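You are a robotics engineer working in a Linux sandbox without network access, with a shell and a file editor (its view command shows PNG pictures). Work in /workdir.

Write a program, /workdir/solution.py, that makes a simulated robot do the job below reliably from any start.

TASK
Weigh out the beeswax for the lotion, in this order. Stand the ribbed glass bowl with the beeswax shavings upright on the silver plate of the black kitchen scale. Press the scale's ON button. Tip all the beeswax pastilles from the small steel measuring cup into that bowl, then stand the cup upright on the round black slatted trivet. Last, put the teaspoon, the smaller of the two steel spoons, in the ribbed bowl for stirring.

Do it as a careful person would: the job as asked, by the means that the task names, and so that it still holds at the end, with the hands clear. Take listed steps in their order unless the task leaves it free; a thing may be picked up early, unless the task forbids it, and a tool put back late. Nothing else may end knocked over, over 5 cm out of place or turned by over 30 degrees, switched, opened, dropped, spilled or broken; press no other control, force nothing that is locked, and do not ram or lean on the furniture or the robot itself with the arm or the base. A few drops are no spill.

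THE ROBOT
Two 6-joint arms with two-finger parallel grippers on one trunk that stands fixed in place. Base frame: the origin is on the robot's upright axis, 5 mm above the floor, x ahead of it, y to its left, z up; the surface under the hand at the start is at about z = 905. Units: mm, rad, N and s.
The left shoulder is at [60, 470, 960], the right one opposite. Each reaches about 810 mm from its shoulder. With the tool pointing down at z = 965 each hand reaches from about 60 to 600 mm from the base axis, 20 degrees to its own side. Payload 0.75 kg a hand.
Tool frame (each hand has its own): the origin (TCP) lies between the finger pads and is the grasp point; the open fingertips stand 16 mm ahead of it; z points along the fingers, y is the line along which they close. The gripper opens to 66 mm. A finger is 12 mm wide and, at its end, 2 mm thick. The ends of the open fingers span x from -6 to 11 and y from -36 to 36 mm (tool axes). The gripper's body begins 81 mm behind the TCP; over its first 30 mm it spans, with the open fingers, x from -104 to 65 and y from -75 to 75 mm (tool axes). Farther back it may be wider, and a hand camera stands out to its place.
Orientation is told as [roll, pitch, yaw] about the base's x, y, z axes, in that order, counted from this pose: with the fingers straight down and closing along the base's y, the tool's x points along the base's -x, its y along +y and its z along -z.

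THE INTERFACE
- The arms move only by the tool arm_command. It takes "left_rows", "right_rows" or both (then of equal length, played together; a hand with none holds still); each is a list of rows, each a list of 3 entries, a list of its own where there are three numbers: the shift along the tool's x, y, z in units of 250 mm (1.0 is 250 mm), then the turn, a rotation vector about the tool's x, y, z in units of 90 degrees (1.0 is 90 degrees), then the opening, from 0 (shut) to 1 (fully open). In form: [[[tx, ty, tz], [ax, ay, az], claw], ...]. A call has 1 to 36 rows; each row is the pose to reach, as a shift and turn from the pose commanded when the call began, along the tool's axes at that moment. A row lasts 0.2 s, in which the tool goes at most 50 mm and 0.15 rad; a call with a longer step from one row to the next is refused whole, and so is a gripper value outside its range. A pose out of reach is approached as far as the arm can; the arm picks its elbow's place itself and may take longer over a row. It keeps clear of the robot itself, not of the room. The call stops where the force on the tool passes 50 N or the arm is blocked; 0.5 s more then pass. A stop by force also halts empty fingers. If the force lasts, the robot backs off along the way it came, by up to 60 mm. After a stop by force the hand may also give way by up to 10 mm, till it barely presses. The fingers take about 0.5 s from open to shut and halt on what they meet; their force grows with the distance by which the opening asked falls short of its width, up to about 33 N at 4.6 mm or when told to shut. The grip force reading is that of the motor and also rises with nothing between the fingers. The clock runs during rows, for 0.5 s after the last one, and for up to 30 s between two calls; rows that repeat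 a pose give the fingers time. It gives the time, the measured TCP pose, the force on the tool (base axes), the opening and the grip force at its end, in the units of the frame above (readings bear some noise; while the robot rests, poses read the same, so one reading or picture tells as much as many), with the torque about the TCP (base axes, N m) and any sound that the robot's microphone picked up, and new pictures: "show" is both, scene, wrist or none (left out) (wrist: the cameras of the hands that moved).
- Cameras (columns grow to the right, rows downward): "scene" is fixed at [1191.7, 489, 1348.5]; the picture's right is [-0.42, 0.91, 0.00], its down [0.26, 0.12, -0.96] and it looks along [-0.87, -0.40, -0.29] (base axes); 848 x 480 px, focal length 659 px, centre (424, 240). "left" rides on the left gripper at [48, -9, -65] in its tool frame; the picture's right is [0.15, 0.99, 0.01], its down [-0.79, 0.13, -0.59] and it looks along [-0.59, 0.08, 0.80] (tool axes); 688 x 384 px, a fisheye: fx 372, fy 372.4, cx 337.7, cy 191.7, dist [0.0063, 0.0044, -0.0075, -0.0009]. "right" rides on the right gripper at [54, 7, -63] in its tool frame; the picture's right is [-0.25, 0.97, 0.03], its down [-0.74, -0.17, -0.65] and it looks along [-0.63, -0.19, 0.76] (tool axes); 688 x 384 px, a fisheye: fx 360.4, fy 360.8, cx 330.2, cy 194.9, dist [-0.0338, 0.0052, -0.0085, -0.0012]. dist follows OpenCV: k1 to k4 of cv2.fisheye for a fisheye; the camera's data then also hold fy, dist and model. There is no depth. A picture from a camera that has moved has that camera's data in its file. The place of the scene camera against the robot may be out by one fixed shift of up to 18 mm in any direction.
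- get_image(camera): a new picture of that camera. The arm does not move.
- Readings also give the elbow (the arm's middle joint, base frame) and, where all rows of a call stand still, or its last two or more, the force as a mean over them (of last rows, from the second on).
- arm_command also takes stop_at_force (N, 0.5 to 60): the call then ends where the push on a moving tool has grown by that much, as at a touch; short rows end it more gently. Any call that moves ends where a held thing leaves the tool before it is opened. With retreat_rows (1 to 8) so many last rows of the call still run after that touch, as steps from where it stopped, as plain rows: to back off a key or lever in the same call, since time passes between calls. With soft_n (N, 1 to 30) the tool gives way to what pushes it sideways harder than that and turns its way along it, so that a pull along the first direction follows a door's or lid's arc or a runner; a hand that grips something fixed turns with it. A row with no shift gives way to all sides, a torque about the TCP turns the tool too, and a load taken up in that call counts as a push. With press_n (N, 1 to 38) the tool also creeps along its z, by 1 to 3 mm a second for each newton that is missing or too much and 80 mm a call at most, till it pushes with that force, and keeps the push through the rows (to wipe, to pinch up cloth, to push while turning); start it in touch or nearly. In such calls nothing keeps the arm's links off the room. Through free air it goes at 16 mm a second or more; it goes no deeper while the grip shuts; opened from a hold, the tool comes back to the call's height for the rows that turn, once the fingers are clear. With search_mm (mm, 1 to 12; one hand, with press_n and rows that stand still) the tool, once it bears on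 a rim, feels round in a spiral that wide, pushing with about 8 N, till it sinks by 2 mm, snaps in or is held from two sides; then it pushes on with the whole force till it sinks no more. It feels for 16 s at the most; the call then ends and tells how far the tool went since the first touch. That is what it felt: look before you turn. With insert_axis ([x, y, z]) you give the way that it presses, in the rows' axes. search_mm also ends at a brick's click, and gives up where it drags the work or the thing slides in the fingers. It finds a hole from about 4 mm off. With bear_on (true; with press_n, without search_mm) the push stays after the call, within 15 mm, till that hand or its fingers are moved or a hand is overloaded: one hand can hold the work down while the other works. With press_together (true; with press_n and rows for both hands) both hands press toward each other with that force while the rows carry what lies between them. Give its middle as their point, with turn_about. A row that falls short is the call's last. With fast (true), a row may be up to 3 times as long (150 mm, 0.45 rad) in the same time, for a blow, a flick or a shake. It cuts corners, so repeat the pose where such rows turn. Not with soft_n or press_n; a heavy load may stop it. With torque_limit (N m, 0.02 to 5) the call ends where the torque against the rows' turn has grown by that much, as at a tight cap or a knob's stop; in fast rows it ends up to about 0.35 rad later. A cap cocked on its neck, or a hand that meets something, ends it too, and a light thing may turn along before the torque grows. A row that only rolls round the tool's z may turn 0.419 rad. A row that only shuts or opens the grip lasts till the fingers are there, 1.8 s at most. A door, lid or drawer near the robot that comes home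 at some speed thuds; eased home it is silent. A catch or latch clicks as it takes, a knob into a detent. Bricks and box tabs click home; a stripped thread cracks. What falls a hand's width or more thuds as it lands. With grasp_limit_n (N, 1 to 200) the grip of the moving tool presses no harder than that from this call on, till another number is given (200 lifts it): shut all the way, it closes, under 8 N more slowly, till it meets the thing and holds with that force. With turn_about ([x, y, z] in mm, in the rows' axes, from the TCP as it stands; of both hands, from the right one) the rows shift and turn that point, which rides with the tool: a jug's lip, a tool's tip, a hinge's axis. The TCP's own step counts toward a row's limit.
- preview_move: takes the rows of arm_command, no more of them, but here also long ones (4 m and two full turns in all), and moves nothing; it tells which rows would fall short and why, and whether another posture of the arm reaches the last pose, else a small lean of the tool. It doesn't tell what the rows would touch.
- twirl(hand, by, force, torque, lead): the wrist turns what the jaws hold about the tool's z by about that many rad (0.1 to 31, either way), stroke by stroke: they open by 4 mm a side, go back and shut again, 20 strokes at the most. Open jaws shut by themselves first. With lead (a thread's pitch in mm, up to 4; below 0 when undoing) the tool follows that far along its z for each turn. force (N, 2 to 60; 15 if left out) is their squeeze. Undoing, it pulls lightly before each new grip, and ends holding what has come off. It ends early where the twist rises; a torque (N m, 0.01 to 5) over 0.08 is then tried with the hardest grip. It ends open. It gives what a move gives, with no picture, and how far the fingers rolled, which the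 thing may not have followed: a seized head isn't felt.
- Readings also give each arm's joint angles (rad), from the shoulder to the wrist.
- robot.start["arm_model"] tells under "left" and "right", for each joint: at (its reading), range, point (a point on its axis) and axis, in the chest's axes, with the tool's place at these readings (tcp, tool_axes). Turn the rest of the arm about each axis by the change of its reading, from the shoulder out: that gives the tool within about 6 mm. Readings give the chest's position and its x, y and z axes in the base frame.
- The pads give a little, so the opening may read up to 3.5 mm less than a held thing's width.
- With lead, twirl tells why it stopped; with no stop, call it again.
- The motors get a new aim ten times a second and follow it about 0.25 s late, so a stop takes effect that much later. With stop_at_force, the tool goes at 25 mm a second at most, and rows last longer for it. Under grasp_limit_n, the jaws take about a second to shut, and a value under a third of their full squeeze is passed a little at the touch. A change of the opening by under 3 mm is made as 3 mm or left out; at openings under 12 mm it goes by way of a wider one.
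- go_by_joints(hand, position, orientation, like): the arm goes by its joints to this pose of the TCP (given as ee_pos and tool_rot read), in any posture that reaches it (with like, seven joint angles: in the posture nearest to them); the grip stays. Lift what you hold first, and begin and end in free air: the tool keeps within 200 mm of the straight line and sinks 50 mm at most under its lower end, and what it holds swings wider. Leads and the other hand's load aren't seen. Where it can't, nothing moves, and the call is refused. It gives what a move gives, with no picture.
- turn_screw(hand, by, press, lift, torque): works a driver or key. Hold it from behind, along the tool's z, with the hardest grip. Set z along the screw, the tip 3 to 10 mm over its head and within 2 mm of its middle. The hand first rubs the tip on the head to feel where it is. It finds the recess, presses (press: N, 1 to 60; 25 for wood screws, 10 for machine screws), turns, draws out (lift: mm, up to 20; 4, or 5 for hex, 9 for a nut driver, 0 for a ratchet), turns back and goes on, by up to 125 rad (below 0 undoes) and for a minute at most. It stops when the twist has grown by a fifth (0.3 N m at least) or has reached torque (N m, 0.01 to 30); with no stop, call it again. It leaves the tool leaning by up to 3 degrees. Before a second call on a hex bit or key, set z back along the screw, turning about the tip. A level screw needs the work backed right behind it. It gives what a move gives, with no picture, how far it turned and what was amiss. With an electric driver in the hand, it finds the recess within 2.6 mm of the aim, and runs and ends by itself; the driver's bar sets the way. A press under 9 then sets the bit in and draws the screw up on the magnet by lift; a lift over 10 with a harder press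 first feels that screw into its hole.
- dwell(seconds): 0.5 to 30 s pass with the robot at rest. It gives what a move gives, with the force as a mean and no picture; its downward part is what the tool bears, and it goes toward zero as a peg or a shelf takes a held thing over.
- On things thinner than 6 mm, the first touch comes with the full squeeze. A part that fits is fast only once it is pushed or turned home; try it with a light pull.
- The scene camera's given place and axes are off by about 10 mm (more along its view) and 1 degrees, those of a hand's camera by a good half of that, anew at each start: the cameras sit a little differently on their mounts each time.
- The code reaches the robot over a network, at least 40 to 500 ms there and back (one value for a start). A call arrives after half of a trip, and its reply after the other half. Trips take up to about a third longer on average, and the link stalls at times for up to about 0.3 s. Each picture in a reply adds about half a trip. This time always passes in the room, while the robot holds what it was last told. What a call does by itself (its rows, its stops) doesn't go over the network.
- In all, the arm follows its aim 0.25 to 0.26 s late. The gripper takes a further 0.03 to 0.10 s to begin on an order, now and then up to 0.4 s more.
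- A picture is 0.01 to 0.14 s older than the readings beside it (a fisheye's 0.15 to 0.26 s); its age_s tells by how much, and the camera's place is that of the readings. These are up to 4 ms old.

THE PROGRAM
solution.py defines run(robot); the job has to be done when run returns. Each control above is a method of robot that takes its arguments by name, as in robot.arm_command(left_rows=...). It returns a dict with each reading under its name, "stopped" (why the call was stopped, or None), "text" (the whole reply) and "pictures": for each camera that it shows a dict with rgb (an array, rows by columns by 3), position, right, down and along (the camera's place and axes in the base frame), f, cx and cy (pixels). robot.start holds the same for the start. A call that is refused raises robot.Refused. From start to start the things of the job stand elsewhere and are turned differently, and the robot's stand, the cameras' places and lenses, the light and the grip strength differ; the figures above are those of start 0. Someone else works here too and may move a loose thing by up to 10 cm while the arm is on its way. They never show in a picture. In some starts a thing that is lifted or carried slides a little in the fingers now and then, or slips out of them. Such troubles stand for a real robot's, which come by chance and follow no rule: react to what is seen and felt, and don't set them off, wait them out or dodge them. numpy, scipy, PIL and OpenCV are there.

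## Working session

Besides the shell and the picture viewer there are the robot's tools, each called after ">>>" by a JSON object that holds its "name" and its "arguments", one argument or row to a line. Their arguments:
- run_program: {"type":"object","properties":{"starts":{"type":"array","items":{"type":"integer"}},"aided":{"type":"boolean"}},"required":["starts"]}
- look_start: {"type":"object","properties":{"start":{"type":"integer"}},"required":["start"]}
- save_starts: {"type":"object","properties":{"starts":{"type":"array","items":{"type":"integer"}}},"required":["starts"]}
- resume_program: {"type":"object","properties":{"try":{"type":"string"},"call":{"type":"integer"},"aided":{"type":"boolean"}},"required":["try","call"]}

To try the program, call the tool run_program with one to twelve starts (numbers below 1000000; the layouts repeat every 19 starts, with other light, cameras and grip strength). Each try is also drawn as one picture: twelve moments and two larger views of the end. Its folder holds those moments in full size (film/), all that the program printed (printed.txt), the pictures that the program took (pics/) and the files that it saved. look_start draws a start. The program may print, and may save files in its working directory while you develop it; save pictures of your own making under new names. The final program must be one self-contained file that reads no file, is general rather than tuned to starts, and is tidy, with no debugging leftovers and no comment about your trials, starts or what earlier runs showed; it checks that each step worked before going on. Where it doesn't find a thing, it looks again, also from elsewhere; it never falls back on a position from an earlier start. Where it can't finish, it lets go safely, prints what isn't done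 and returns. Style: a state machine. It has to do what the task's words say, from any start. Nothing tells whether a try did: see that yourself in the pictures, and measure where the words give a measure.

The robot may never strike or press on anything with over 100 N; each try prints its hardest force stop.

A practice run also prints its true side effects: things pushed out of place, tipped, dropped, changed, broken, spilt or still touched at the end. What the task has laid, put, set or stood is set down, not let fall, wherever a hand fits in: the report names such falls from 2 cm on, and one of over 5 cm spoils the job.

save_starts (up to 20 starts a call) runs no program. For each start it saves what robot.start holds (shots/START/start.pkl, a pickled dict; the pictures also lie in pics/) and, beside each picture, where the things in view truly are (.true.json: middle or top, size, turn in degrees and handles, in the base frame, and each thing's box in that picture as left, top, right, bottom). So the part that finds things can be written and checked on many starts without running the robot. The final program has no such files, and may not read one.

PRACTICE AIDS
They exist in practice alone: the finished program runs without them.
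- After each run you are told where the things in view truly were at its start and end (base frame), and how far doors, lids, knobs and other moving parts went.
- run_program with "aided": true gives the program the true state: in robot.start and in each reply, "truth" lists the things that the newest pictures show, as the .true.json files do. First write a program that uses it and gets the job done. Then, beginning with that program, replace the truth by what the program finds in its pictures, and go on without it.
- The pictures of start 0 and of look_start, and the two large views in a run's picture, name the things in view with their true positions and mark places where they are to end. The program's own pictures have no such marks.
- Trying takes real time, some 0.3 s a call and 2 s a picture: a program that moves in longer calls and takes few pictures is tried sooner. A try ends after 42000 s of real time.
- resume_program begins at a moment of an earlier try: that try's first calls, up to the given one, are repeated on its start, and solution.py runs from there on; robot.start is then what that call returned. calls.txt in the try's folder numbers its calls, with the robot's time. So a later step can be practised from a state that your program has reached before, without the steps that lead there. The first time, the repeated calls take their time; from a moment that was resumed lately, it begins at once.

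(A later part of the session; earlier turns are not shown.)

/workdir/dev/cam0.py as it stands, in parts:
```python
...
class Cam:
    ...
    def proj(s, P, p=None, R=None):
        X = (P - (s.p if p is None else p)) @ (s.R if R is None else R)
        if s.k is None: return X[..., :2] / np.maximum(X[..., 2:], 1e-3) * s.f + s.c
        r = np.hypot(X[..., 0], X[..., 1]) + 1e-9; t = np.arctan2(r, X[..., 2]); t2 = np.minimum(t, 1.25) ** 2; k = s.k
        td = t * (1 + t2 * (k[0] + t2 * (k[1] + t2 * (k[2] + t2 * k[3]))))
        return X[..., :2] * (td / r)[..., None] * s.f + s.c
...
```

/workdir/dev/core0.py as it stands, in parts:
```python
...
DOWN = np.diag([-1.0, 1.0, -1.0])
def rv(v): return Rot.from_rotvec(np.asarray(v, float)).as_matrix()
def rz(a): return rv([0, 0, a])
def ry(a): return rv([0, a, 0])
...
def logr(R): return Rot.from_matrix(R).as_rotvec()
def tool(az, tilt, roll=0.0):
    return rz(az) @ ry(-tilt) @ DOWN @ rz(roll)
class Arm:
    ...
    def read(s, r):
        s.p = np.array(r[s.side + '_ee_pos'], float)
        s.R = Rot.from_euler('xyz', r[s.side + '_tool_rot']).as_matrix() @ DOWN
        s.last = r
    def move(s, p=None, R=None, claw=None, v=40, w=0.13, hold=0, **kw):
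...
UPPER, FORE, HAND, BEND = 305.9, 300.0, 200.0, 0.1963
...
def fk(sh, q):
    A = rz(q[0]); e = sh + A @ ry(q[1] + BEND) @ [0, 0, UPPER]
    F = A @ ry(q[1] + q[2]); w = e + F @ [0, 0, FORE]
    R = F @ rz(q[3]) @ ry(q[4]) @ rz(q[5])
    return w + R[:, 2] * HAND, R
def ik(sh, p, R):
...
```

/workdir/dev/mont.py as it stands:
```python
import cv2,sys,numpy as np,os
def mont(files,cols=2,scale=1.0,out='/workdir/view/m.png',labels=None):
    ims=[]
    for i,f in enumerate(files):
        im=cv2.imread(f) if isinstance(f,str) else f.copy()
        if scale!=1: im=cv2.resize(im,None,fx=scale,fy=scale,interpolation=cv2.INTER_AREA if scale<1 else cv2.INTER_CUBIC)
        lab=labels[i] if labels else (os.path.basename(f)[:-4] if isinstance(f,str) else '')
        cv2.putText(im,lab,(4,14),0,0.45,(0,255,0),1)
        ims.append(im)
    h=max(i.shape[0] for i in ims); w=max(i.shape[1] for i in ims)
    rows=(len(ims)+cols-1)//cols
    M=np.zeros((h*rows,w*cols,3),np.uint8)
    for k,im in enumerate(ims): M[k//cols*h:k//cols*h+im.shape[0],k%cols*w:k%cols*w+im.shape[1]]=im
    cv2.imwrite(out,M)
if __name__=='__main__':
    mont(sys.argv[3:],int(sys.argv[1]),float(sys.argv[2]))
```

```bash
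cd /workdir/dev; python3 t4.py 004_start9 004_start18 | grep -v "^[lr] q"; cat > t5.py <<'E'
from cam0 import *
def frames(sh,q):
    A = rz(q[0]); e = sh + A @ ry(q[1] + BEND) @ [0, 0, UPPER]
    F = A @ ry(q[1] + q[2]); w = e + F @ [0, 0, FORE]
    G = F @ rz(q[3]); R = G @ ry(q[4]) @ rz(q[5])
    return np.array([sh,sh,e,w,w,w]),np.array([A[:,2],A[:,1],A[:,1],F[:,2],G[:,1],R[:,2]]),R
def tau(sh,q):
    P,A,R=frames(sh,q); ms=[(1,(P[1]+P[2])/2,.8),(2,(P[2]+P[3])/2,.75),(5,P[3]+R[:,2]*80,.7)]
    return np.array([sum(np.cross(c-P[j],[0,0,-m*9.8e-3])@A[j] for k,c,m in ms if k>=j) for j in range(6)])
for name in ('004_start0','004_start1','004_start9','004_start18'):
    D=pickle.load(open(f'/tmp/{name}_pose.pkl','rb'))
    sig=np.r_[[.05]*6,[.01]*6,[6]*3,[.01]*3]; sig=np.r_[sig,sig,.03,1,1,1]
    def f(x,show=False):
        x=x*sig; o=[]
        for side,q,tp,Rt,cp,cR,p,R in D:
            y=x[:18] if side=='left' else x[18:36]; sh=np.array([60,470 if side=='left' else -470,960.])
            P,RR=fk(sh,q+y[:6]+y[6:12]*tau(sh,q))
            pc=P+RR@(Rt.T@(cp-tp)+y[12:15]); Rc=RR@rv(y[15:18])@Rt.T@cR
            G=rz(x[36]); c=np.array([450,0,0]); p2=G@(p-c)+c+x[37:]; R2=G@R
            dR=R2@Rc.T; A=rz(q[0])
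            o.append(np.r_[A.T@(p2+dR@(P+RR[:,2]*100-pc)-P-RR[:,2]*100),A.T@np.degrees(logr(dR))*5])
        if show: return np.array(o)
        return np.r_[np.ravel(o),x/sig]
    s=least_squares(f,np.zeros(40),loss='soft_l1'); x=s.x*sig; r=f(s.x,True)
    print(name,'rms',np.sqrt((r**2).mean(0))/[1,1,1,5,5,5],'max',np.abs(r).max(0)/[1,1,1,5,5,5],np.degrees(x[36]),x[37:])
    for y in (x[:18],x[18:36]): print('  off',np.degrees(y[:6]),'flex',np.degrees(y[6:12]),'cam',y[12:15],np.degrees(y[15:]))
E
python3 t5.py
```

```text
122 pairs 53.5
med res 0.22872199420909525
144 pairs 55.5
med res 0.23080557037144928
004_start0 rms [2.49 3.73 1.21 0.19 0.16 0.09] max [ 6.09 13.46  3.04  0.49  0.42  0.29] 0.4998919218684797 [-6.53 -0.27  2.31]
  off [ 1.51 -1.    2.46 -4.35  1.07 -1.71] flex [ 0.   -0.01 -0.52  0.23 -0.02 -0.  ] cam [-1.73 -4.64  2.75] [-0.08 -0.18 -0.02]
  off [ 1.19 -0.73  1.15 -1.81  0.02 -0.78] flex [-0.    0.02 -0.18  0.25  0.6   0.  ] cam [2.16 1.22 0.81] [ 0.26 -0.14 -0.04]
004_start1 rms [2.19 3.39 1.11 0.13 0.12 0.06] max [5.41 9.91 3.19 0.38 0.35 0.14] -0.00563970913139256 [-4.52 -1.07  0.99]
  off [ 0.26 -0.43  0.49 -1.52 -0.28  0.01] flex [ 0.   -0.01  0.14 -0.   -0.14 -0.  ] cam [-0.86  2.03  0.87] [ 0.32  0.14 -0.01]
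  off [-0.96 -0.46  1.72  2.5   0.79  0.03] flex [ 0.   -0.03 -0.31  0.18  0.3  -0.  ] cam [-8.31 -2.56 10.34] [-0.1  -0.11  0.01]
004_start9 rms [2.99 4.6  1.78 0.21 0.18 0.09] max [ 9.12 13.66  4.28  0.73  0.44  0.28] 0.8176935690776415 [-11.5   -0.34   0.64]
  off [-0.97  0.46 -0.18  2.14  2.47 -3.31] flex [ 0.   -0.03  0.07  0.12 -0.08  0.  ] cam [-8.81 -0.63 15.33] [-0.15 -0.25 -0.07]
  off [ 0.81 -0.77  1.61 -1.39  1.26 -1.31] flex [ 0.   -0.01 -0.19  0.53  0.37 -0.  ] cam [-9.04  4.94  8.76] [ 0.1  -0.21 -0.08]
004_start18 rms [2.71 3.74 0.94 0.09 0.12 0.05] max [ 8.26 12.18  2.25  0.24  0.28  0.11] -0.46961562435120946 [-0.55 -1.38  2.85]
  off [-0.94 -0.56  0.96  0.3  -2.62  1.47] flex [ 0.    0.02 -0.05  0.1  -0.17 -0.  ] cam [-1.7  -2.78  4.09] [-0.4   0.25  0.08]
  off [-0.18 -0.11  1.49  0.47 -0.31 -0.56] flex [-0.   -0.05 -0.34  0.2   0.18  0.  ] cam [0.64 3.57 8.37] [ 0.27 -0.06 -0.05]
```

```bash
cd /workdir/dev; sed -i 's/sig=np.r_\[sig,sig,.03,1,1,1\]/sig=np.r_[sig,sig,.03,10,10,10,.05]/; s/c=np.array(\[450,0,0\]); p2=G@(p-c)+c+x\[37:\]/c=np.array([455,0,930]); p2=G@(p-c)*(1+x[40])+c+x[37:40]/; s/np.zeros(40)/np.zeros(41)/; s/x\[37:\])/x[37:40],x[40]*100)/' t5.py; python3 t5.py
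```

```text
004_start0 rms [0.6  0.58 0.89 0.21 0.15 0.11] max [1.27 1.95 2.45 0.49 0.36 0.28] 0.06398410035914125 [-2.57 -5.36  3.69] 2.184030590101031
  off [ 1.49  0.4  -0.38 -4.36  1.75 -1.37] flex [ 0.   -0.03 -0.25 -0.07 -0.07  0.  ] cam [-0.38 -2.75 -3.6 ] [-0.04 -0.06 -0.03]
  off [ 0.64 -0.81  0.68 -1.82  0.07 -0.89] flex [ 0.    0.04 -0.05  0.06  0.54  0.  ] cam [ 5.5   0.92 -6.41] [ 0.25 -0.13 -0.03]
004_start1 rms [0.37 0.21 1.16 0.12 0.09 0.03] max [0.92 0.58 4.4  0.39 0.28 0.06] -0.06993558577068022 [-1.95 -1.95  0.85] 2.1177990818330246
  off [ 0.41 -0.18 -0.46 -1.55 -0.03  0.21] flex [ 0.    0.01  0.23 -0.13 -0.29 -0.  ] cam [ 1.66  2.91 -4.25] [ 0.31  0.23 -0.01]
  off [-1.18 -0.29  0.69  2.5   0.93 -0.12] flex [ 0.   -0.   -0.1  -0.08  0.12 -0.  ] cam [-5.58 -3.29  4.2 ] [-0.11 -0.08  0.01]
004_start9 rms [0.52 0.64 1.5  0.19 0.12 0.09] max [1.51 2.44 5.28 0.72 0.34 0.32] 0.9719551548661555 [-7.54  2.14 -1.61] 3.004839809882734
  off [-0.43  0.27 -0.97  2.18  2.61 -2.93] flex [ 0.    0.03  0.21  0.26 -0.18 -0.  ] cam [-4.63  0.99  9.55] [-0.13 -0.03 -0.08]
  off [ 0.61 -0.15 -0.31 -1.41  1.43 -1.63] flex [-0.   -0.    0.14  0.14  0.28  0.  ] cam [-6.18  3.88  2.68] [ 0.04 -0.1  -0.09]
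004_start18 rms [0.29 0.25 0.69 0.07 0.05 0.05] max [0.53 0.45 2.46 0.25 0.15 0.1 ] -0.6941426015754001 [ 3.92 -5.23  0.66] 2.482502370657164
  off [-0.74  0.58 -1.39  0.27 -2.4   1.88] flex [-0.    0.01  0.23  0.01 -0.19 -0.  ] cam [ 1.45 -2.38 -1.03] [-0.41  0.46  0.08]
  off [-0.75 -0.37  0.72  0.48 -0.34 -0.89] flex [ 0.    0.   -0.08  0.05  0.   -0.  ] cam [3.91 2.24 3.21] [ 0.21  0.01 -0.05]
```

```bash
cd /workdir/dev; cat > t6.py <<'E'
from cam0 import *
from mont import mont
import glob
from scipy.optimize import minimize
V=[]
for f in sorted(glob.glob('../shots/*/start.pkl')):
    d=pickle.load(open(f,'rb'))
    for h in ('left','right'):
        c=Cam(d['pictures'][h]); R=Rot.from_euler('xyz',d[h+'_tool_rot']).as_matrix()@DOWN
        c.p=R.T@(c.p-d[h+'_ee_pos']); c.R=R.T@c.R; V.append(c)
# average darkness on planes
ims=[]
for sg in (-1,1):
    x,z=np.meshgrid(np.arange(40,-40,-.2),np.arange(30,-60,-.2)); P=np.stack([x,0*x+sg*33,z],-1)
    for c in V[:2]:
        uv=c.proj(P).astype(np.float32); ims.append(np.clip(cv2.remap(c.rgb,uv[...,0],uv[...,1],1)[...,::-1]*2.5,0,255).astype(np.uint8))
    acc=0
    for c in V:
        uv=c.proj(P).astype(np.float32); acc=acc+(cv2.remap(c.gray,uv[...,0],uv[...,1],1)>4.2)
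    im=cv2.cvtColor((acc/len(V)*255).astype(np.uint8),8); im[np.abs(acc/len(V)-.45)<.02]=(0,0,255)
    ims.append(im)
for im in ims: im[::50,::5]=(0,255,0); im[::5,::50]=(0,255,0)
mont(ims,3,0.8)
E
python3 t6.py
```

```text
(no output)
```

View /workdir/view/m.png

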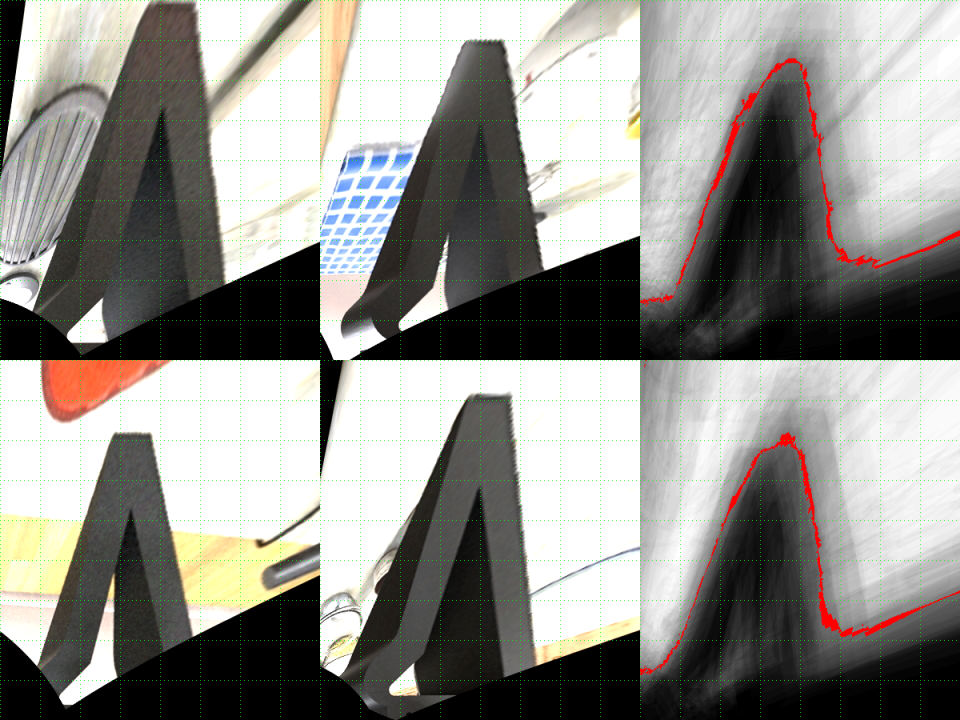

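```bash
cd /workdir/dev; cat > t7.py <<'E'
exec(open('t6.py').read().split('# average')[0])
def outline(m):
    # m: xa, xb, xc, xd, yd
    P=[];Tn=[]
    for sg in (-1,1):
        A=np.array([m[0],33,16]);A2=np.array([m[5],35,16]);B=np.array([m[1],33,16]);C=np.array([m[2],33,-35]);D=np.array([m[3],m[4],-22])
        for a,b,n in ((D,A2,16),(A,B,8),(B,C,18)):
            t=np.linspace(.08,.92,n)[:,None] if n>8 else np.linspace(.2,.85,n)[:,None]
            P.append((a+(b-a)*t)*[1,sg,1]); Tn.append(np.tile((b-a)*[1,sg,1]*sg/np.linalg.norm(b-a),(n,1)))
    return np.vstack(P),np.vstack(Tn)
def un(c,P,Tn,x):
    R=rv(x[3:]/100)@c.R; uv=c.proj(P,c.p+x[:3],R); t=c.proj(P+Tn*.1,c.p+x[:3],R)-uv; t/=np.linalg.norm(t,axis=-1,keepdims=True)
    return uv,np.stack([-t[...,1],t[...,0]],-1)
def samp(g,uv): return map_coordinates(g,[uv[...,1],uv[...,0]],order=1,mode='nearest')
m=np.array([7,-3,-12,17,46,7.]); X=[np.zeros(6) for c in V]
for it in range(7):
    P,Tn=outline(m); O=[]
    for i,c in enumerate(V):
        if it in (0,2,4):
            a=np.arange(-14,14.1,1.5); G=np.stack(np.meshgrid(a,a,a),-1).reshape(-1,3)
            uv=c.proj(P[None]-G[:,None]); n=un(c,P,Tn,np.zeros(6))[1]; g=cv2.GaussianBlur(np.minimum(c.gray,4.6),(0,0),2)
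            s=(samp(g,uv+n*5)-samp(g,uv-n*5)).sum(1); X[i]=np.r_[G[s.argmax()],0,0,0]
        uv,n=un(c,P,Tn,X[i]); w=10 if it<5 else 4; d=np.arange(-w,w+.1,.25); pr=np.exp(samp(c.gray,uv[:,None]+n[:,None]*d[:,None]))
        gr=gaussian_filter1d(pr,2,axis=1,order=1); k=gr.argmax(1); O.append((uv+n*d[k][:,None],n,gr.max(1)>1.5))
    def f1(x,i,P,Tn): return np.r_[((un(V[i],P,Tn,x)[0]-O[i][0])*O[i][1]).sum(1)*O[i][2]*2,x/[4,4,4,.4,.4,.4]]
    def f(y):
        P,Tn=outline(y[:6]); return np.concatenate([f1(y[6+6*i:12+6*i],i,P,Tn) for i in range(len(V))])
    sp=np.zeros((len(V)*(len(P)+6),6+6*len(V))); sp[:,:6]=1
    for i in range(len(V)): sp[i*(len(P)+6):(i+1)*(len(P)+6),6+6*i:12+6*i]=1
    s=least_squares(f,np.r_[m,np.ravel(X)],jac_sparsity=sp,loss='soft_l1',max_nfev=30); m=s.x[:6]; X=list(s.x[6:].reshape(-1,6))
    print(m,np.median(np.abs(s.fun))/2)
X=np.array(X); print(X[::2].mean(0),X[1::2].mean(0),X.std(0),np.abs(X).max(0)); print('camframe',np.array([x[:3]@c.R for x,c in zip(X,V)]).std(0))
print((np.abs(s.fun.reshape(len(V),-1))<1.5).mean(1))
ims=[]
for c,x in list(zip(V,X))[:4]:
    im=np.clip(c.rgb[...,::-1]*1.5,0,255).astype(np.uint8).copy()
    for u in un(c,*outline(m),x)[0]: cv2.circle(im,tuple(u.round().astype(int)),1,(0,0,255),-1)
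    ims.append(im)
mont(ims,2,.8); pickle.dump((m,X),open('/tmp/fing.pkl','wb'))
E
time python3 t7.py
```

```text
[  2.78  -3.11 -11.53  17.13  43.86   6.71] 0.1750607285535649
[  4.38  -2.9  -11.31  17.43  43.73   6.93] 0.17170499763829208
[  2.76  -3.07 -11.49  17.23  43.79   6.78] 0.1793400087511206
[  3.08  -2.98 -11.38  17.36  43.7    6.85] 0.1805951323205247
[  2.63  -3.05 -11.51  17.21  43.81   6.78] 0.18738586126976897
[  7.9   -2.24 -10.65  18.09  43.75   7.59] 0.1710880153773815
[  8.54  -2.17 -10.57  18.2   43.69   7.67] 0.20146025812536017
[-0.58  3.27 -2.84  3.11  0.1   1.67] [-0.48 -5.    1.49 -3.44 -0.18 -2.08] [4.44 4.96 6.01 3.59 1.47 2.3 ] [12.2  10.14 15.06  7.13  3.93  6.76]
camframe [4.86 3.12 6.68]
[0.94 0.91 0.89 0.92 0.97 0.97 0.98 0.9  0.9  0.96 0.97 0.92 0.94 0.86 0.91 0.8  0.94 0.81 0.92 0.96 0.98 0.91 0.98 0.94 0.92 0.96 0.97 0.97 0.92 0.84 0.96 0.97 0.9  0.96 0.93 0.98 0.94 0.97 0.89
 0.96 0.91 0.91 0.94 0.92 0.87 0.96 0.98 0.9  0.9  0.89 0.94 0.96 0.97 0.97 0.96 0.92 0.94 0.92 0.82 0.92 0.98 0.94]
real	0m25.965s
user	0m25.101s
sys	0m1.052s
```

View /workdir/view/m.png

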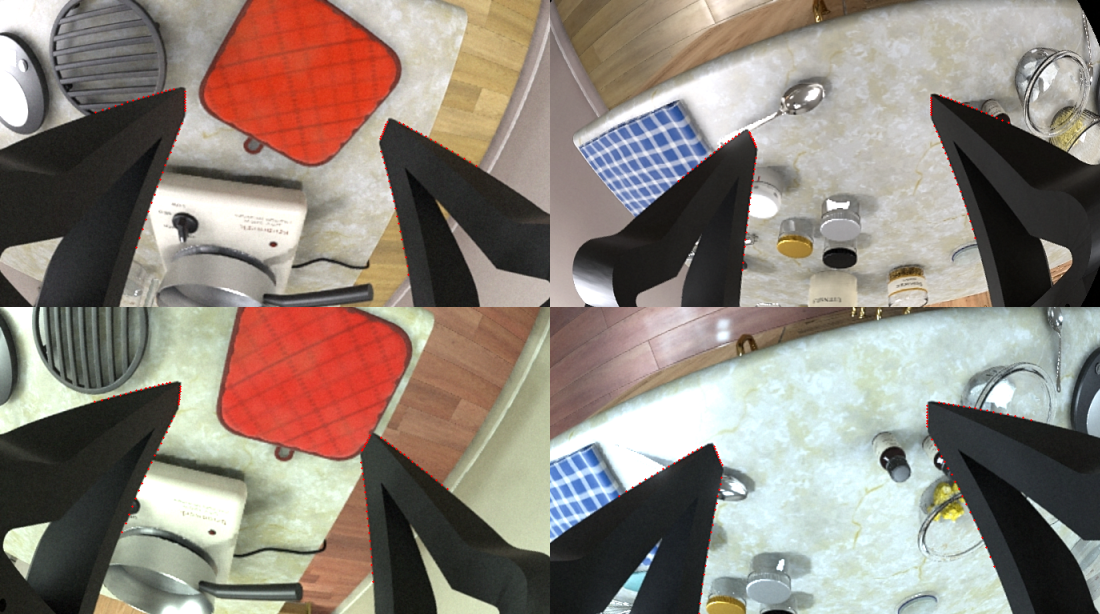

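```bash
cd /workdir/dev; sed -i 's/A=np.array(\[m\[0\],33,16\])/A=np.array([m[5],33,16])/; s/C=np.array(\[m\[2\],33,-35\])/C=np.array([m[2],m[0],-35])/; s/m=np.array(\[7,-3/m=np.array([34,-3/' t7.py; cat >> t7.py <<'E'
fs=sorted(glob.glob('../shots/*/start.pkl'))
for s in (0,1,9,18):
    i=fs.index(f'../shots/{s}/start.pkl'); print(s,X[2*i],X[2*i+1])
E
python3 t7.py
```

```text
[ 37.58  -2.51 -19.83  15.22  50.92   7.31] 0.13630714071304995
[ 37.94  -2.45 -20.6   15.07  51.4    7.36] 0.13062487889118007
[ 37.96  -2.42 -20.58  15.12  51.41   7.41] 0.1257865339871045
[ 37.95  -2.37 -20.53  15.18  51.37   7.45] 0.11312980388123244
[ 37.96  -2.43 -20.57  15.12  51.38   7.4 ] 0.12677842509922385
[ 37.89  -1.7  -19.73  15.9   51.22   8.13] 0.10187671713379728
[ 37.9   -1.63 -19.69  15.95  51.24   8.19] 0.04462158088221693
[-0.38 -0.7  -2.   -0.18  0.01 -0.  ] [-0.35 -0.82  1.95 -0.15 -0.1  -0.12] [5.1  3.19 5.84 0.6  0.53 0.7 ] [12.82  8.1  14.99  1.96  1.53  2.98]
camframe [3.37 3.77 6.68]
[0.99 1.   0.94 0.94 0.98 0.98 1.   0.97 0.96 0.97 0.98 0.98 0.96 0.94 0.98 0.93 0.96 0.92 0.98 0.99 1.   0.97 0.99 0.93 0.93 1.   0.99 0.97 0.93 0.99 0.97 1.   0.93 0.97 0.98 0.81 0.97 0.99 0.97
 0.99 0.89 0.94 0.99 0.92 0.98 0.97 0.97 0.97 0.97 0.92 0.98 0.97 1.   0.99 0.99 0.94 0.98 0.96 0.93 0.94 0.99 0.97]
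0 [-0.2  -3.38 -1.75 -0.38 -0.09  0.34] [ 4.92  0.8  -4.85  0.55  0.17 -0.01]
1 [ 1.3   2.36 -3.47  0.03  0.65  0.61] [-5.65 -3.33  4.79  0.04 -0.37 -0.64]
9 [-5.17  1.17  9.23 -0.32 -0.24 -0.17] [-5.98  3.59  0.24  0.16 -0.19  0.  ]
18 [ 1.14 -1.76 -0.79 -0.77  0.75  1.05] [ 3.68  1.58  3.03  0.09  0.11 -0.03]
```

```bash
cd /workdir/dev; cat > t8.py <<'E'
exec(open('t5.py').read().split('for name')[0])
import re,glob
rows=[]
for f in sorted(glob.glob('../runs/004_*/printed.txt')):
    prev={}
    for l in open(f):
        g=[np.array([float(x) for x in re.split('[ ,]+',a.strip())]) for a in re.findall(r'\[([^\]]*)\]',l)]
        side=l.split()[0]; sh=np.array([60,470 if side=='left' else -470,960.])
        q=np.delete(g[5],2)*([-1,1,1,-1,1,-1] if side=='left' else 1)
        P,R=fk(sh,q); Rc=rv(np.radians(g[2])).T@R; qc=ik(sh,g[0],Rc)
        if side in prev and qc is not None:
            p0,R0,q0=prev[side]; qb=ik(sh,g[0]*.85+p0*.15,Rc@rv(.15*logr(Rc.T@R0)))
            if qb is not None: rows.append((f[8:18]+f[18]+side[0],q-qc,qc-qb,tau(sh,q)))
        prev[side]=(g[0],Rc,q)
for j in range(6):
    for key in [None]+sorted(set(r[0] for r in rows)):
        rr=[r for r in rows if abs(r[2][j])>.012 and key in (None,r[0])]
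        if len(rr)<4: continue
        e=np.array([r[1][j] for r in rr])*1000; s=np.sign([r[2][j] for r in rr]); t=np.array([r[3][j] for r in rr])
        A=np.c_[s,t,s*np.abs(t)] if key is None else np.c_[s,t]; c=np.linalg.lstsq(A,e,rcond=None)[0]
        print(*((f'\nj{j}',len(rr),'tau',t.min().round(2),t.max().round(2)) if key is None else ()),c.round(1),(e-A@c).std().round(1),end=' | ')
E
python3 t8.py
```

```text
j0 56 tau 0.0 0.0 [-1.1  0.   0. ] 7.2 | [0.2 0. ] 3.0 | [-0.8  0. ] 5.3 | [-1.4  0. ] 3.9 | [-0.4  0. ] 3.4 | [-2.8  0. ] 6.3 | [3. 0.] 2.7 | [-2.7  0. ] 4.7 | [-2.3  0. ] 5.8 | 
j1 68 tau 1.89 7.17 [-11.5   3.4  -1.1] 6.5 | [-16.7   3.3] 3.8 | [-14.2   3.1] 6.2 | [-20.    3.5] 3.8 | [-17.6   3.5] 8.8 | [-21.3   3.2] 5.5 | [-12.8   3.8] 6.4 | [-19.1   3.1] 3.4 | [-14.5   3.2] 6.9 | 
j2 77 tau 2.67 3.44 [ 26.6   0.9 -10.6] 9.9 | [-4.6 -0.3] 8.6 | [-6.   0.3] 5.5 | [-11.3  -0.5] 9.3 | [-10.    0.7] 8.2 | [-9.1  2.2] 9.7 | [-4.6 -1. ] 10.8 | [-7.9  1.4] 9.8 | [-6.2 -0.4] 11.3 | 
j3 53 tau -0.31 0.14 [-1.9 10.9  6.8] 11.5 | [ 2.7 30.8] 4.3 | [  0.7 113.3] 7.5 | [ -7.  -41.5] 4.5 | [-0.1 61.4] 4.6 | [ 1.6 -1. ] 6.5 | [ 2.3 86. ] 6.8 | [-11.2 -59.5] 4.2 | [ 1.6 99.8] 7.2 | 
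j4 61 tau 0.02 0.27 [-3.7  8.  -4.4] 6.3 | [-2.8  3.4] 5.2 | [-2.  10.7] 4.4 | [-4.5 18.3] 7.5 | [-5.2 -0.9] 6.3 | [-7.3 -0.9] 6.0 | [-4.7 29.9] 7.7 | [-4.7 -1.1] 4.2 | [-5.4 12.5] 3.4 | 
j5 58 tau -0.0 0.0 [-3.4  0.   0. ] 6.7 | [-2.5 -0. ] 5.0 | [-3.9 -0. ] 5.8 | [-3.2  0. ] 4.0 | [-3.2 -0. ] 3.2 | [-6.1  0. ] 4.5 | [ 1.6 -0. ] 5.1 | [-7.3 -0. ] 4.9 | [-2.5 -0. ] 4.7 | 
```

```bash
cd /workdir; cat > dev/e3.py <<'E'
import sys
def run(robot):
    sys.stdout = open('log.txt','w')
    a = Arm(robot, 'right'); import builtins
    P = builtins.print
    def mv(tag, *x, **k):
        globals()['print'] = lambda *a: None
        r = a.move(*x, **k)
        q = np.delete(r['right_joint angles'], 2)
        P(tag, r['time_s'], 'err', (rz(az).T@(a.p - a.cp)).round(1), 'dq', ((q - ik(a.sh, a.cp, a.cR)) * 1000).round(0), 'F', r['right_contact_force'], r['stopped'])
    az = 0.5; R = tool(az, 0.6); p = a.sh + rz(az) @ [580, 0, 170]
    mv('go', p, R); mv('hold'); mv('hold', hold=5)
    for d in ([0,0,-3],[0,0,3],[3,0,0],[-3,0,0],[0,3,0],[0,-3,0]):
        for k in range(4): mv(str(d), a.cp + rz(az) @ d)
    for k in range(3):
        mv('up', p + [0,0,60]); mv('down', p)
    for k in range(2):
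        mv('away', a.sh+[300,0,200], tool(0,0.1,1.5)); mv('up', p + [0,0,60], R); mv('down', p)
    P(robot.preview_move(right_rows=[[[0,0,0],[0,0,0],1],[[0,0,2],[0,0,0],1]]))
    r = robot.go_by_joints(hand='right', position=list(p), orientation=list(Rot.from_matrix(R@DOWN).as_euler('xyz'))); P(r['text'][-700:], r.keys())
    mv('hold'); mv('up', p + [0,0,60]); mv('down', p)
    mv('up', p + [0,0,60]); mv('slow down', p, v=6)
    sys.stdout.flush()
E
cat dev/core0.py dev/e3.py > solution.py
```

```text
(no output)
```

>>> {"name": "run_program", "arguments": {
  "starts": [3],
  "aided": true
}}

```text
start 3: the program crashed; ended at 24 s after 28 calls; force stops 0; side effects: none; picture: runs/005_start3/film.png
truly, at the start (base frame, mm): ribbed glass bowl middle [456.0, -53.0, 947.0], turned -89.0 degrees; scale plate top [366.0, 319.0, 921.0], turned -103.0 degrees; scale power button middle [304.0, 381.0, 921.0], slid to -0.0 (shut 0.0, open 2.0); measuring cup middle [630.0, 30.0, 928.0], turned -103.0 degrees; trivet top [369.0, 106.0, 920.0], turned 8.0 degrees; teaspoon middle [308.0, -29.0, 909.0], turned 16.0 degrees; spoon middle [345.0, -544.0, 910.0], turned 38.0 degrees; tea tree bottle cap middle [353.0, -273.0, 962.0], turned -134.0 degrees; timer dial middle [457.0, -576.0, 949.0], turned to 0.0 degrees (shut 0.0, open 355.0); kitchen scale middle [344.0, 324.0, 911.0], turned -103.0 degrees; scale tare button middle [283.0, 290.0, 921.0], slid to -0.0 (shut 0.0, open 2.0); kitchen timer middle [457.0, -576.0, 919.0], turned -104.0 degrees; pot holder middle [347.0, 644.0, 908.0], turned -89.0 degrees; tea tree oil bottle middle [353.0, -273.0, 933.0], turned -134.0 degrees; hot plate dial middle [544.0, 437.0, 969.0], turned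 to 0.0 degrees (shut 0.0, open 165.0); lotion jar lid middle [551.0, -479.0, 949.0], turned -111.0 degrees
truly, at the end (base frame, mm): ribbed glass bowl middle [456.0, -53.0, 947.0], turned -89.0 degrees; scale plate top [366.0, 319.0, 921.0], turned -103.0 degrees; scale power button middle [304.0, 381.0, 921.0], slid to -0.0 (shut 0.0, open 2.0); measuring cup middle [630.0, 30.0, 928.0], turned -103.0 degrees; trivet top [369.0, 106.0, 920.0], turned 8.0 degrees; teaspoon middle [308.0, -29.0, 909.0], turned 16.0 degrees; shea butter bowl middle [491.0, -200.0, 936.0], turned -79.0 degrees; shea butter lump middle [510.0, -191.0, 917.0]; shea butter lump middle [506.0, -218.0, 913.0]; lavender bottle cap middle [397.0, -218.0, 962.0], turned -70.0 degrees; shea butter lump middle [493.0, -174.0, 912.0]; kitchen scale middle [344.0, 324.0, 911.0], turned -103.0 degrees; scale tare button middle [283.0, 290.0, 921.0], slid to -0.0 (shut 0.0, open 2.0); pot holder middle [347.0, 644.0, 908.0], turned -89.0 degrees; hot plate dial middle [544.0, 437.0, 969.0], turned to 0.0 degrees (shut 0.0, open 165.0); tea tree bottle cap middle [353.0, -273.0, 962.0], turned -134.0 degrees
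truly, parts that move: scale power button slides from 0 (shut) to 2 (open) mm: -0 at the start, -0 to -0 on the way, -0 at the end; timer dial turns from 0 (shut) to 355 (open) degrees: 0 at the start, 0 to 0 on the way, 0 at the end; scale tare button slides from 0 (shut) to 2 (open) mm: -0 at the start, -0 to -0 on the way, -0 at the end; hot plate dial turns from 0 (shut) to 165 (open) degrees: 0 at the start, 0 to 0 on the way, 0 at the end
Traceback (most recent call last):
  File "solution.py", line 67, in run
    mv('up', p + [0,0,60]); mv('down', p)
    ~~^^^^^^^^^^^^^^^^^^^^
  File "solution.py", line 61, in mv
    P(tag, r['time_s'], 'err', (rz(az).T@(a.p - a.cp)).round(1), 'dq', ((q - ik(a.sh, a.cp, a.cR)) * 1000).round(0), 'F', r['right_contact_force'], r['stopped'])
                                                                         ~~^~~~~~~~~~~~~~~~~~~~~~
TypeError: unsupported operand type(s) for -: 'float' and 'NoneType'
```

```bash
cd /workdir; cat runs/005*/log.txt
```

```text
go 2.6 err [-5.4 -0.8 -2.7] dq [  1. -10.  19.  -7.  13.   2.] F [-17.1, -9.3, -9.6] None
hold 3.3 err [-3.7 -0.  -2.9] dq [ 3. -3.  8. -7. 13.  2.] F [-19.2, -10.9, -9.7] None
hold 5.1 err [-3.7 -0.1 -2.9] dq [ 3. -3.  8. -7. 13.  2.] F [-18.4, -9.8, -10.2] None
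[0, 0, -3] 5.8 err [-2.  -0.   1.4] dq [  3.   2. -10.  -7.  16.   2.] F [4.3, 2.2, 8.7] None
[0, 0, -3] 6.6 err [-0.9  0.1 -3.1] dq [ 3.  6. -2. -7.  9.  2.] F [7.4, 3.9, 8.8] None
[0, 0, -3] 7.4 err [ 0.   0.  -4.5] dq [ 3. 10. -5. -7. 12.  2.] F [10.1, 4.6, 8.8] None
[0, 0, -3] 8.1 err [ 0.6  0.1 -5.4] dq [ 3. 14. -9. -7. 13.  0.] F [9.9, 4.9, 8.9] None
[0, 0, 3] 8.9 err [ 0.5  0.  -7.4] dq [ 3. 10.  3. -7.  3.  2.] F [-14.4, -8.4, -11.3] None
[0, 0, 3] 9.7 err [-0.3  0.1 -4.6] dq [ 3.  6.  3. -7.  4.  2.] F [-18.0, -9.8, -11.5] None
[0, 0, 3] 10.4 err [-0.8  0.  -1.5] dq [ 3.  2. -1. -7.  7.  2.] F [-20.3, -11.8, -11.9] None
[0, 0, 3] 11.2 err [-1.1  0.2 -2.3] dq [ 3.  1.  3. -7.  3.  2.] F [-20.0, -10.7, -13.4] None
[3, 0, 0] 11.9 err [-1.1  0.1 -1.7] dq [ 3.  0.  5. -7.  3.  2.] F [-20.8, -10.2, -12.9] None
[3, 0, 0] 12.7 err [-0.7 -0.1 -2. ] dq [ 3.  2.  1. -7.  6.  2.] F [-20.9, -11.7, -14.1] None
[3, 0, 0] 13.4 err [-0.8 -0.2 -1.3] dq [ 3.  4. -2. -7.  7.  2.] F [-21.2, -12.1, -12.8] None
[3, 0, 0] 14.2 err [-1.2  0.1 -1.9] dq [ 3.  2.  2. -7.  5.  2.] F [-22.5, -12.4, -14.4] None
[-3, 0, 0] 14.9 err [ 1.8 -0.1 -4.4] dq [  3.  20. -21.  -7.  18.   2.] F [8.5, 6.1, 9.3] None
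[-3, 0, 0] 15.7 err [  4.7  -0.1 -15. ] dq [  3.  37. -20.  -7.  15.   2.] F [19.4, 10.6, 10.4] None
[-3, 0, 0] 16.5 err [  6.5  -0.  -22.1] dq [  3.  47. -18.  -7.  15.   2.] F [25.6, 16.2, 11.0] None
[-3, 0, 0] 17.2 err [  5.9  -0.  -21.3] dq [  3.  46. -18.  -7.  15.   2.] F [24.6, 14.5, 11.2] None
[0, 3, 0] 18.0 err [  5.9  -1.3 -21.4] dq [ -0.  44. -14.  -3.  13.  -3.] F [26.0, 13.0, 11.3] None
[0, 3, 0] 18.7 err [  5.8  -1.3 -21.2] dq [ -2.  44. -13.  -4.  13.  -3.] F [18.0, 9.0, 5.9] None
[0, 3, 0] 19.5 err [  5.5  -1.2 -21.4] dq [ -1.  42. -10.  -3.  10.  -3.] F [24.9, 13.4, 11.0] None
[0, 3, 0] 20.2 err [  5.2  -0.1 -21.4] dq [ 1. 41. -9. -4. 10. -2.] F [15.1, 8.1, 4.0] None
[0, -3, 0] 21.0 err [  5.3   1.8 -21.3] dq [  6.  42. -10.  -8.  10.   4.] F [16.8, 9.9, 5.4] None
[0, -3, 0] 21.8 err [  5.6   1.6 -21.5] dq [  5.  42. -10.  -9.  11.   4.] F [24.3, 14.5, 11.2] None
[0, -3, 0] 22.5 err [  5.5   1.6 -21.4] dq [  5.  41.  -9. -10.  11.   6.] F [21.0, 12.8, 8.8] None
[0, -3, 0] 23.3 err [  5.5   1.7 -21.3] dq [  6.  41.  -9. -10.  11.   5.] F [9.5, 6.7, 0.3] None
```

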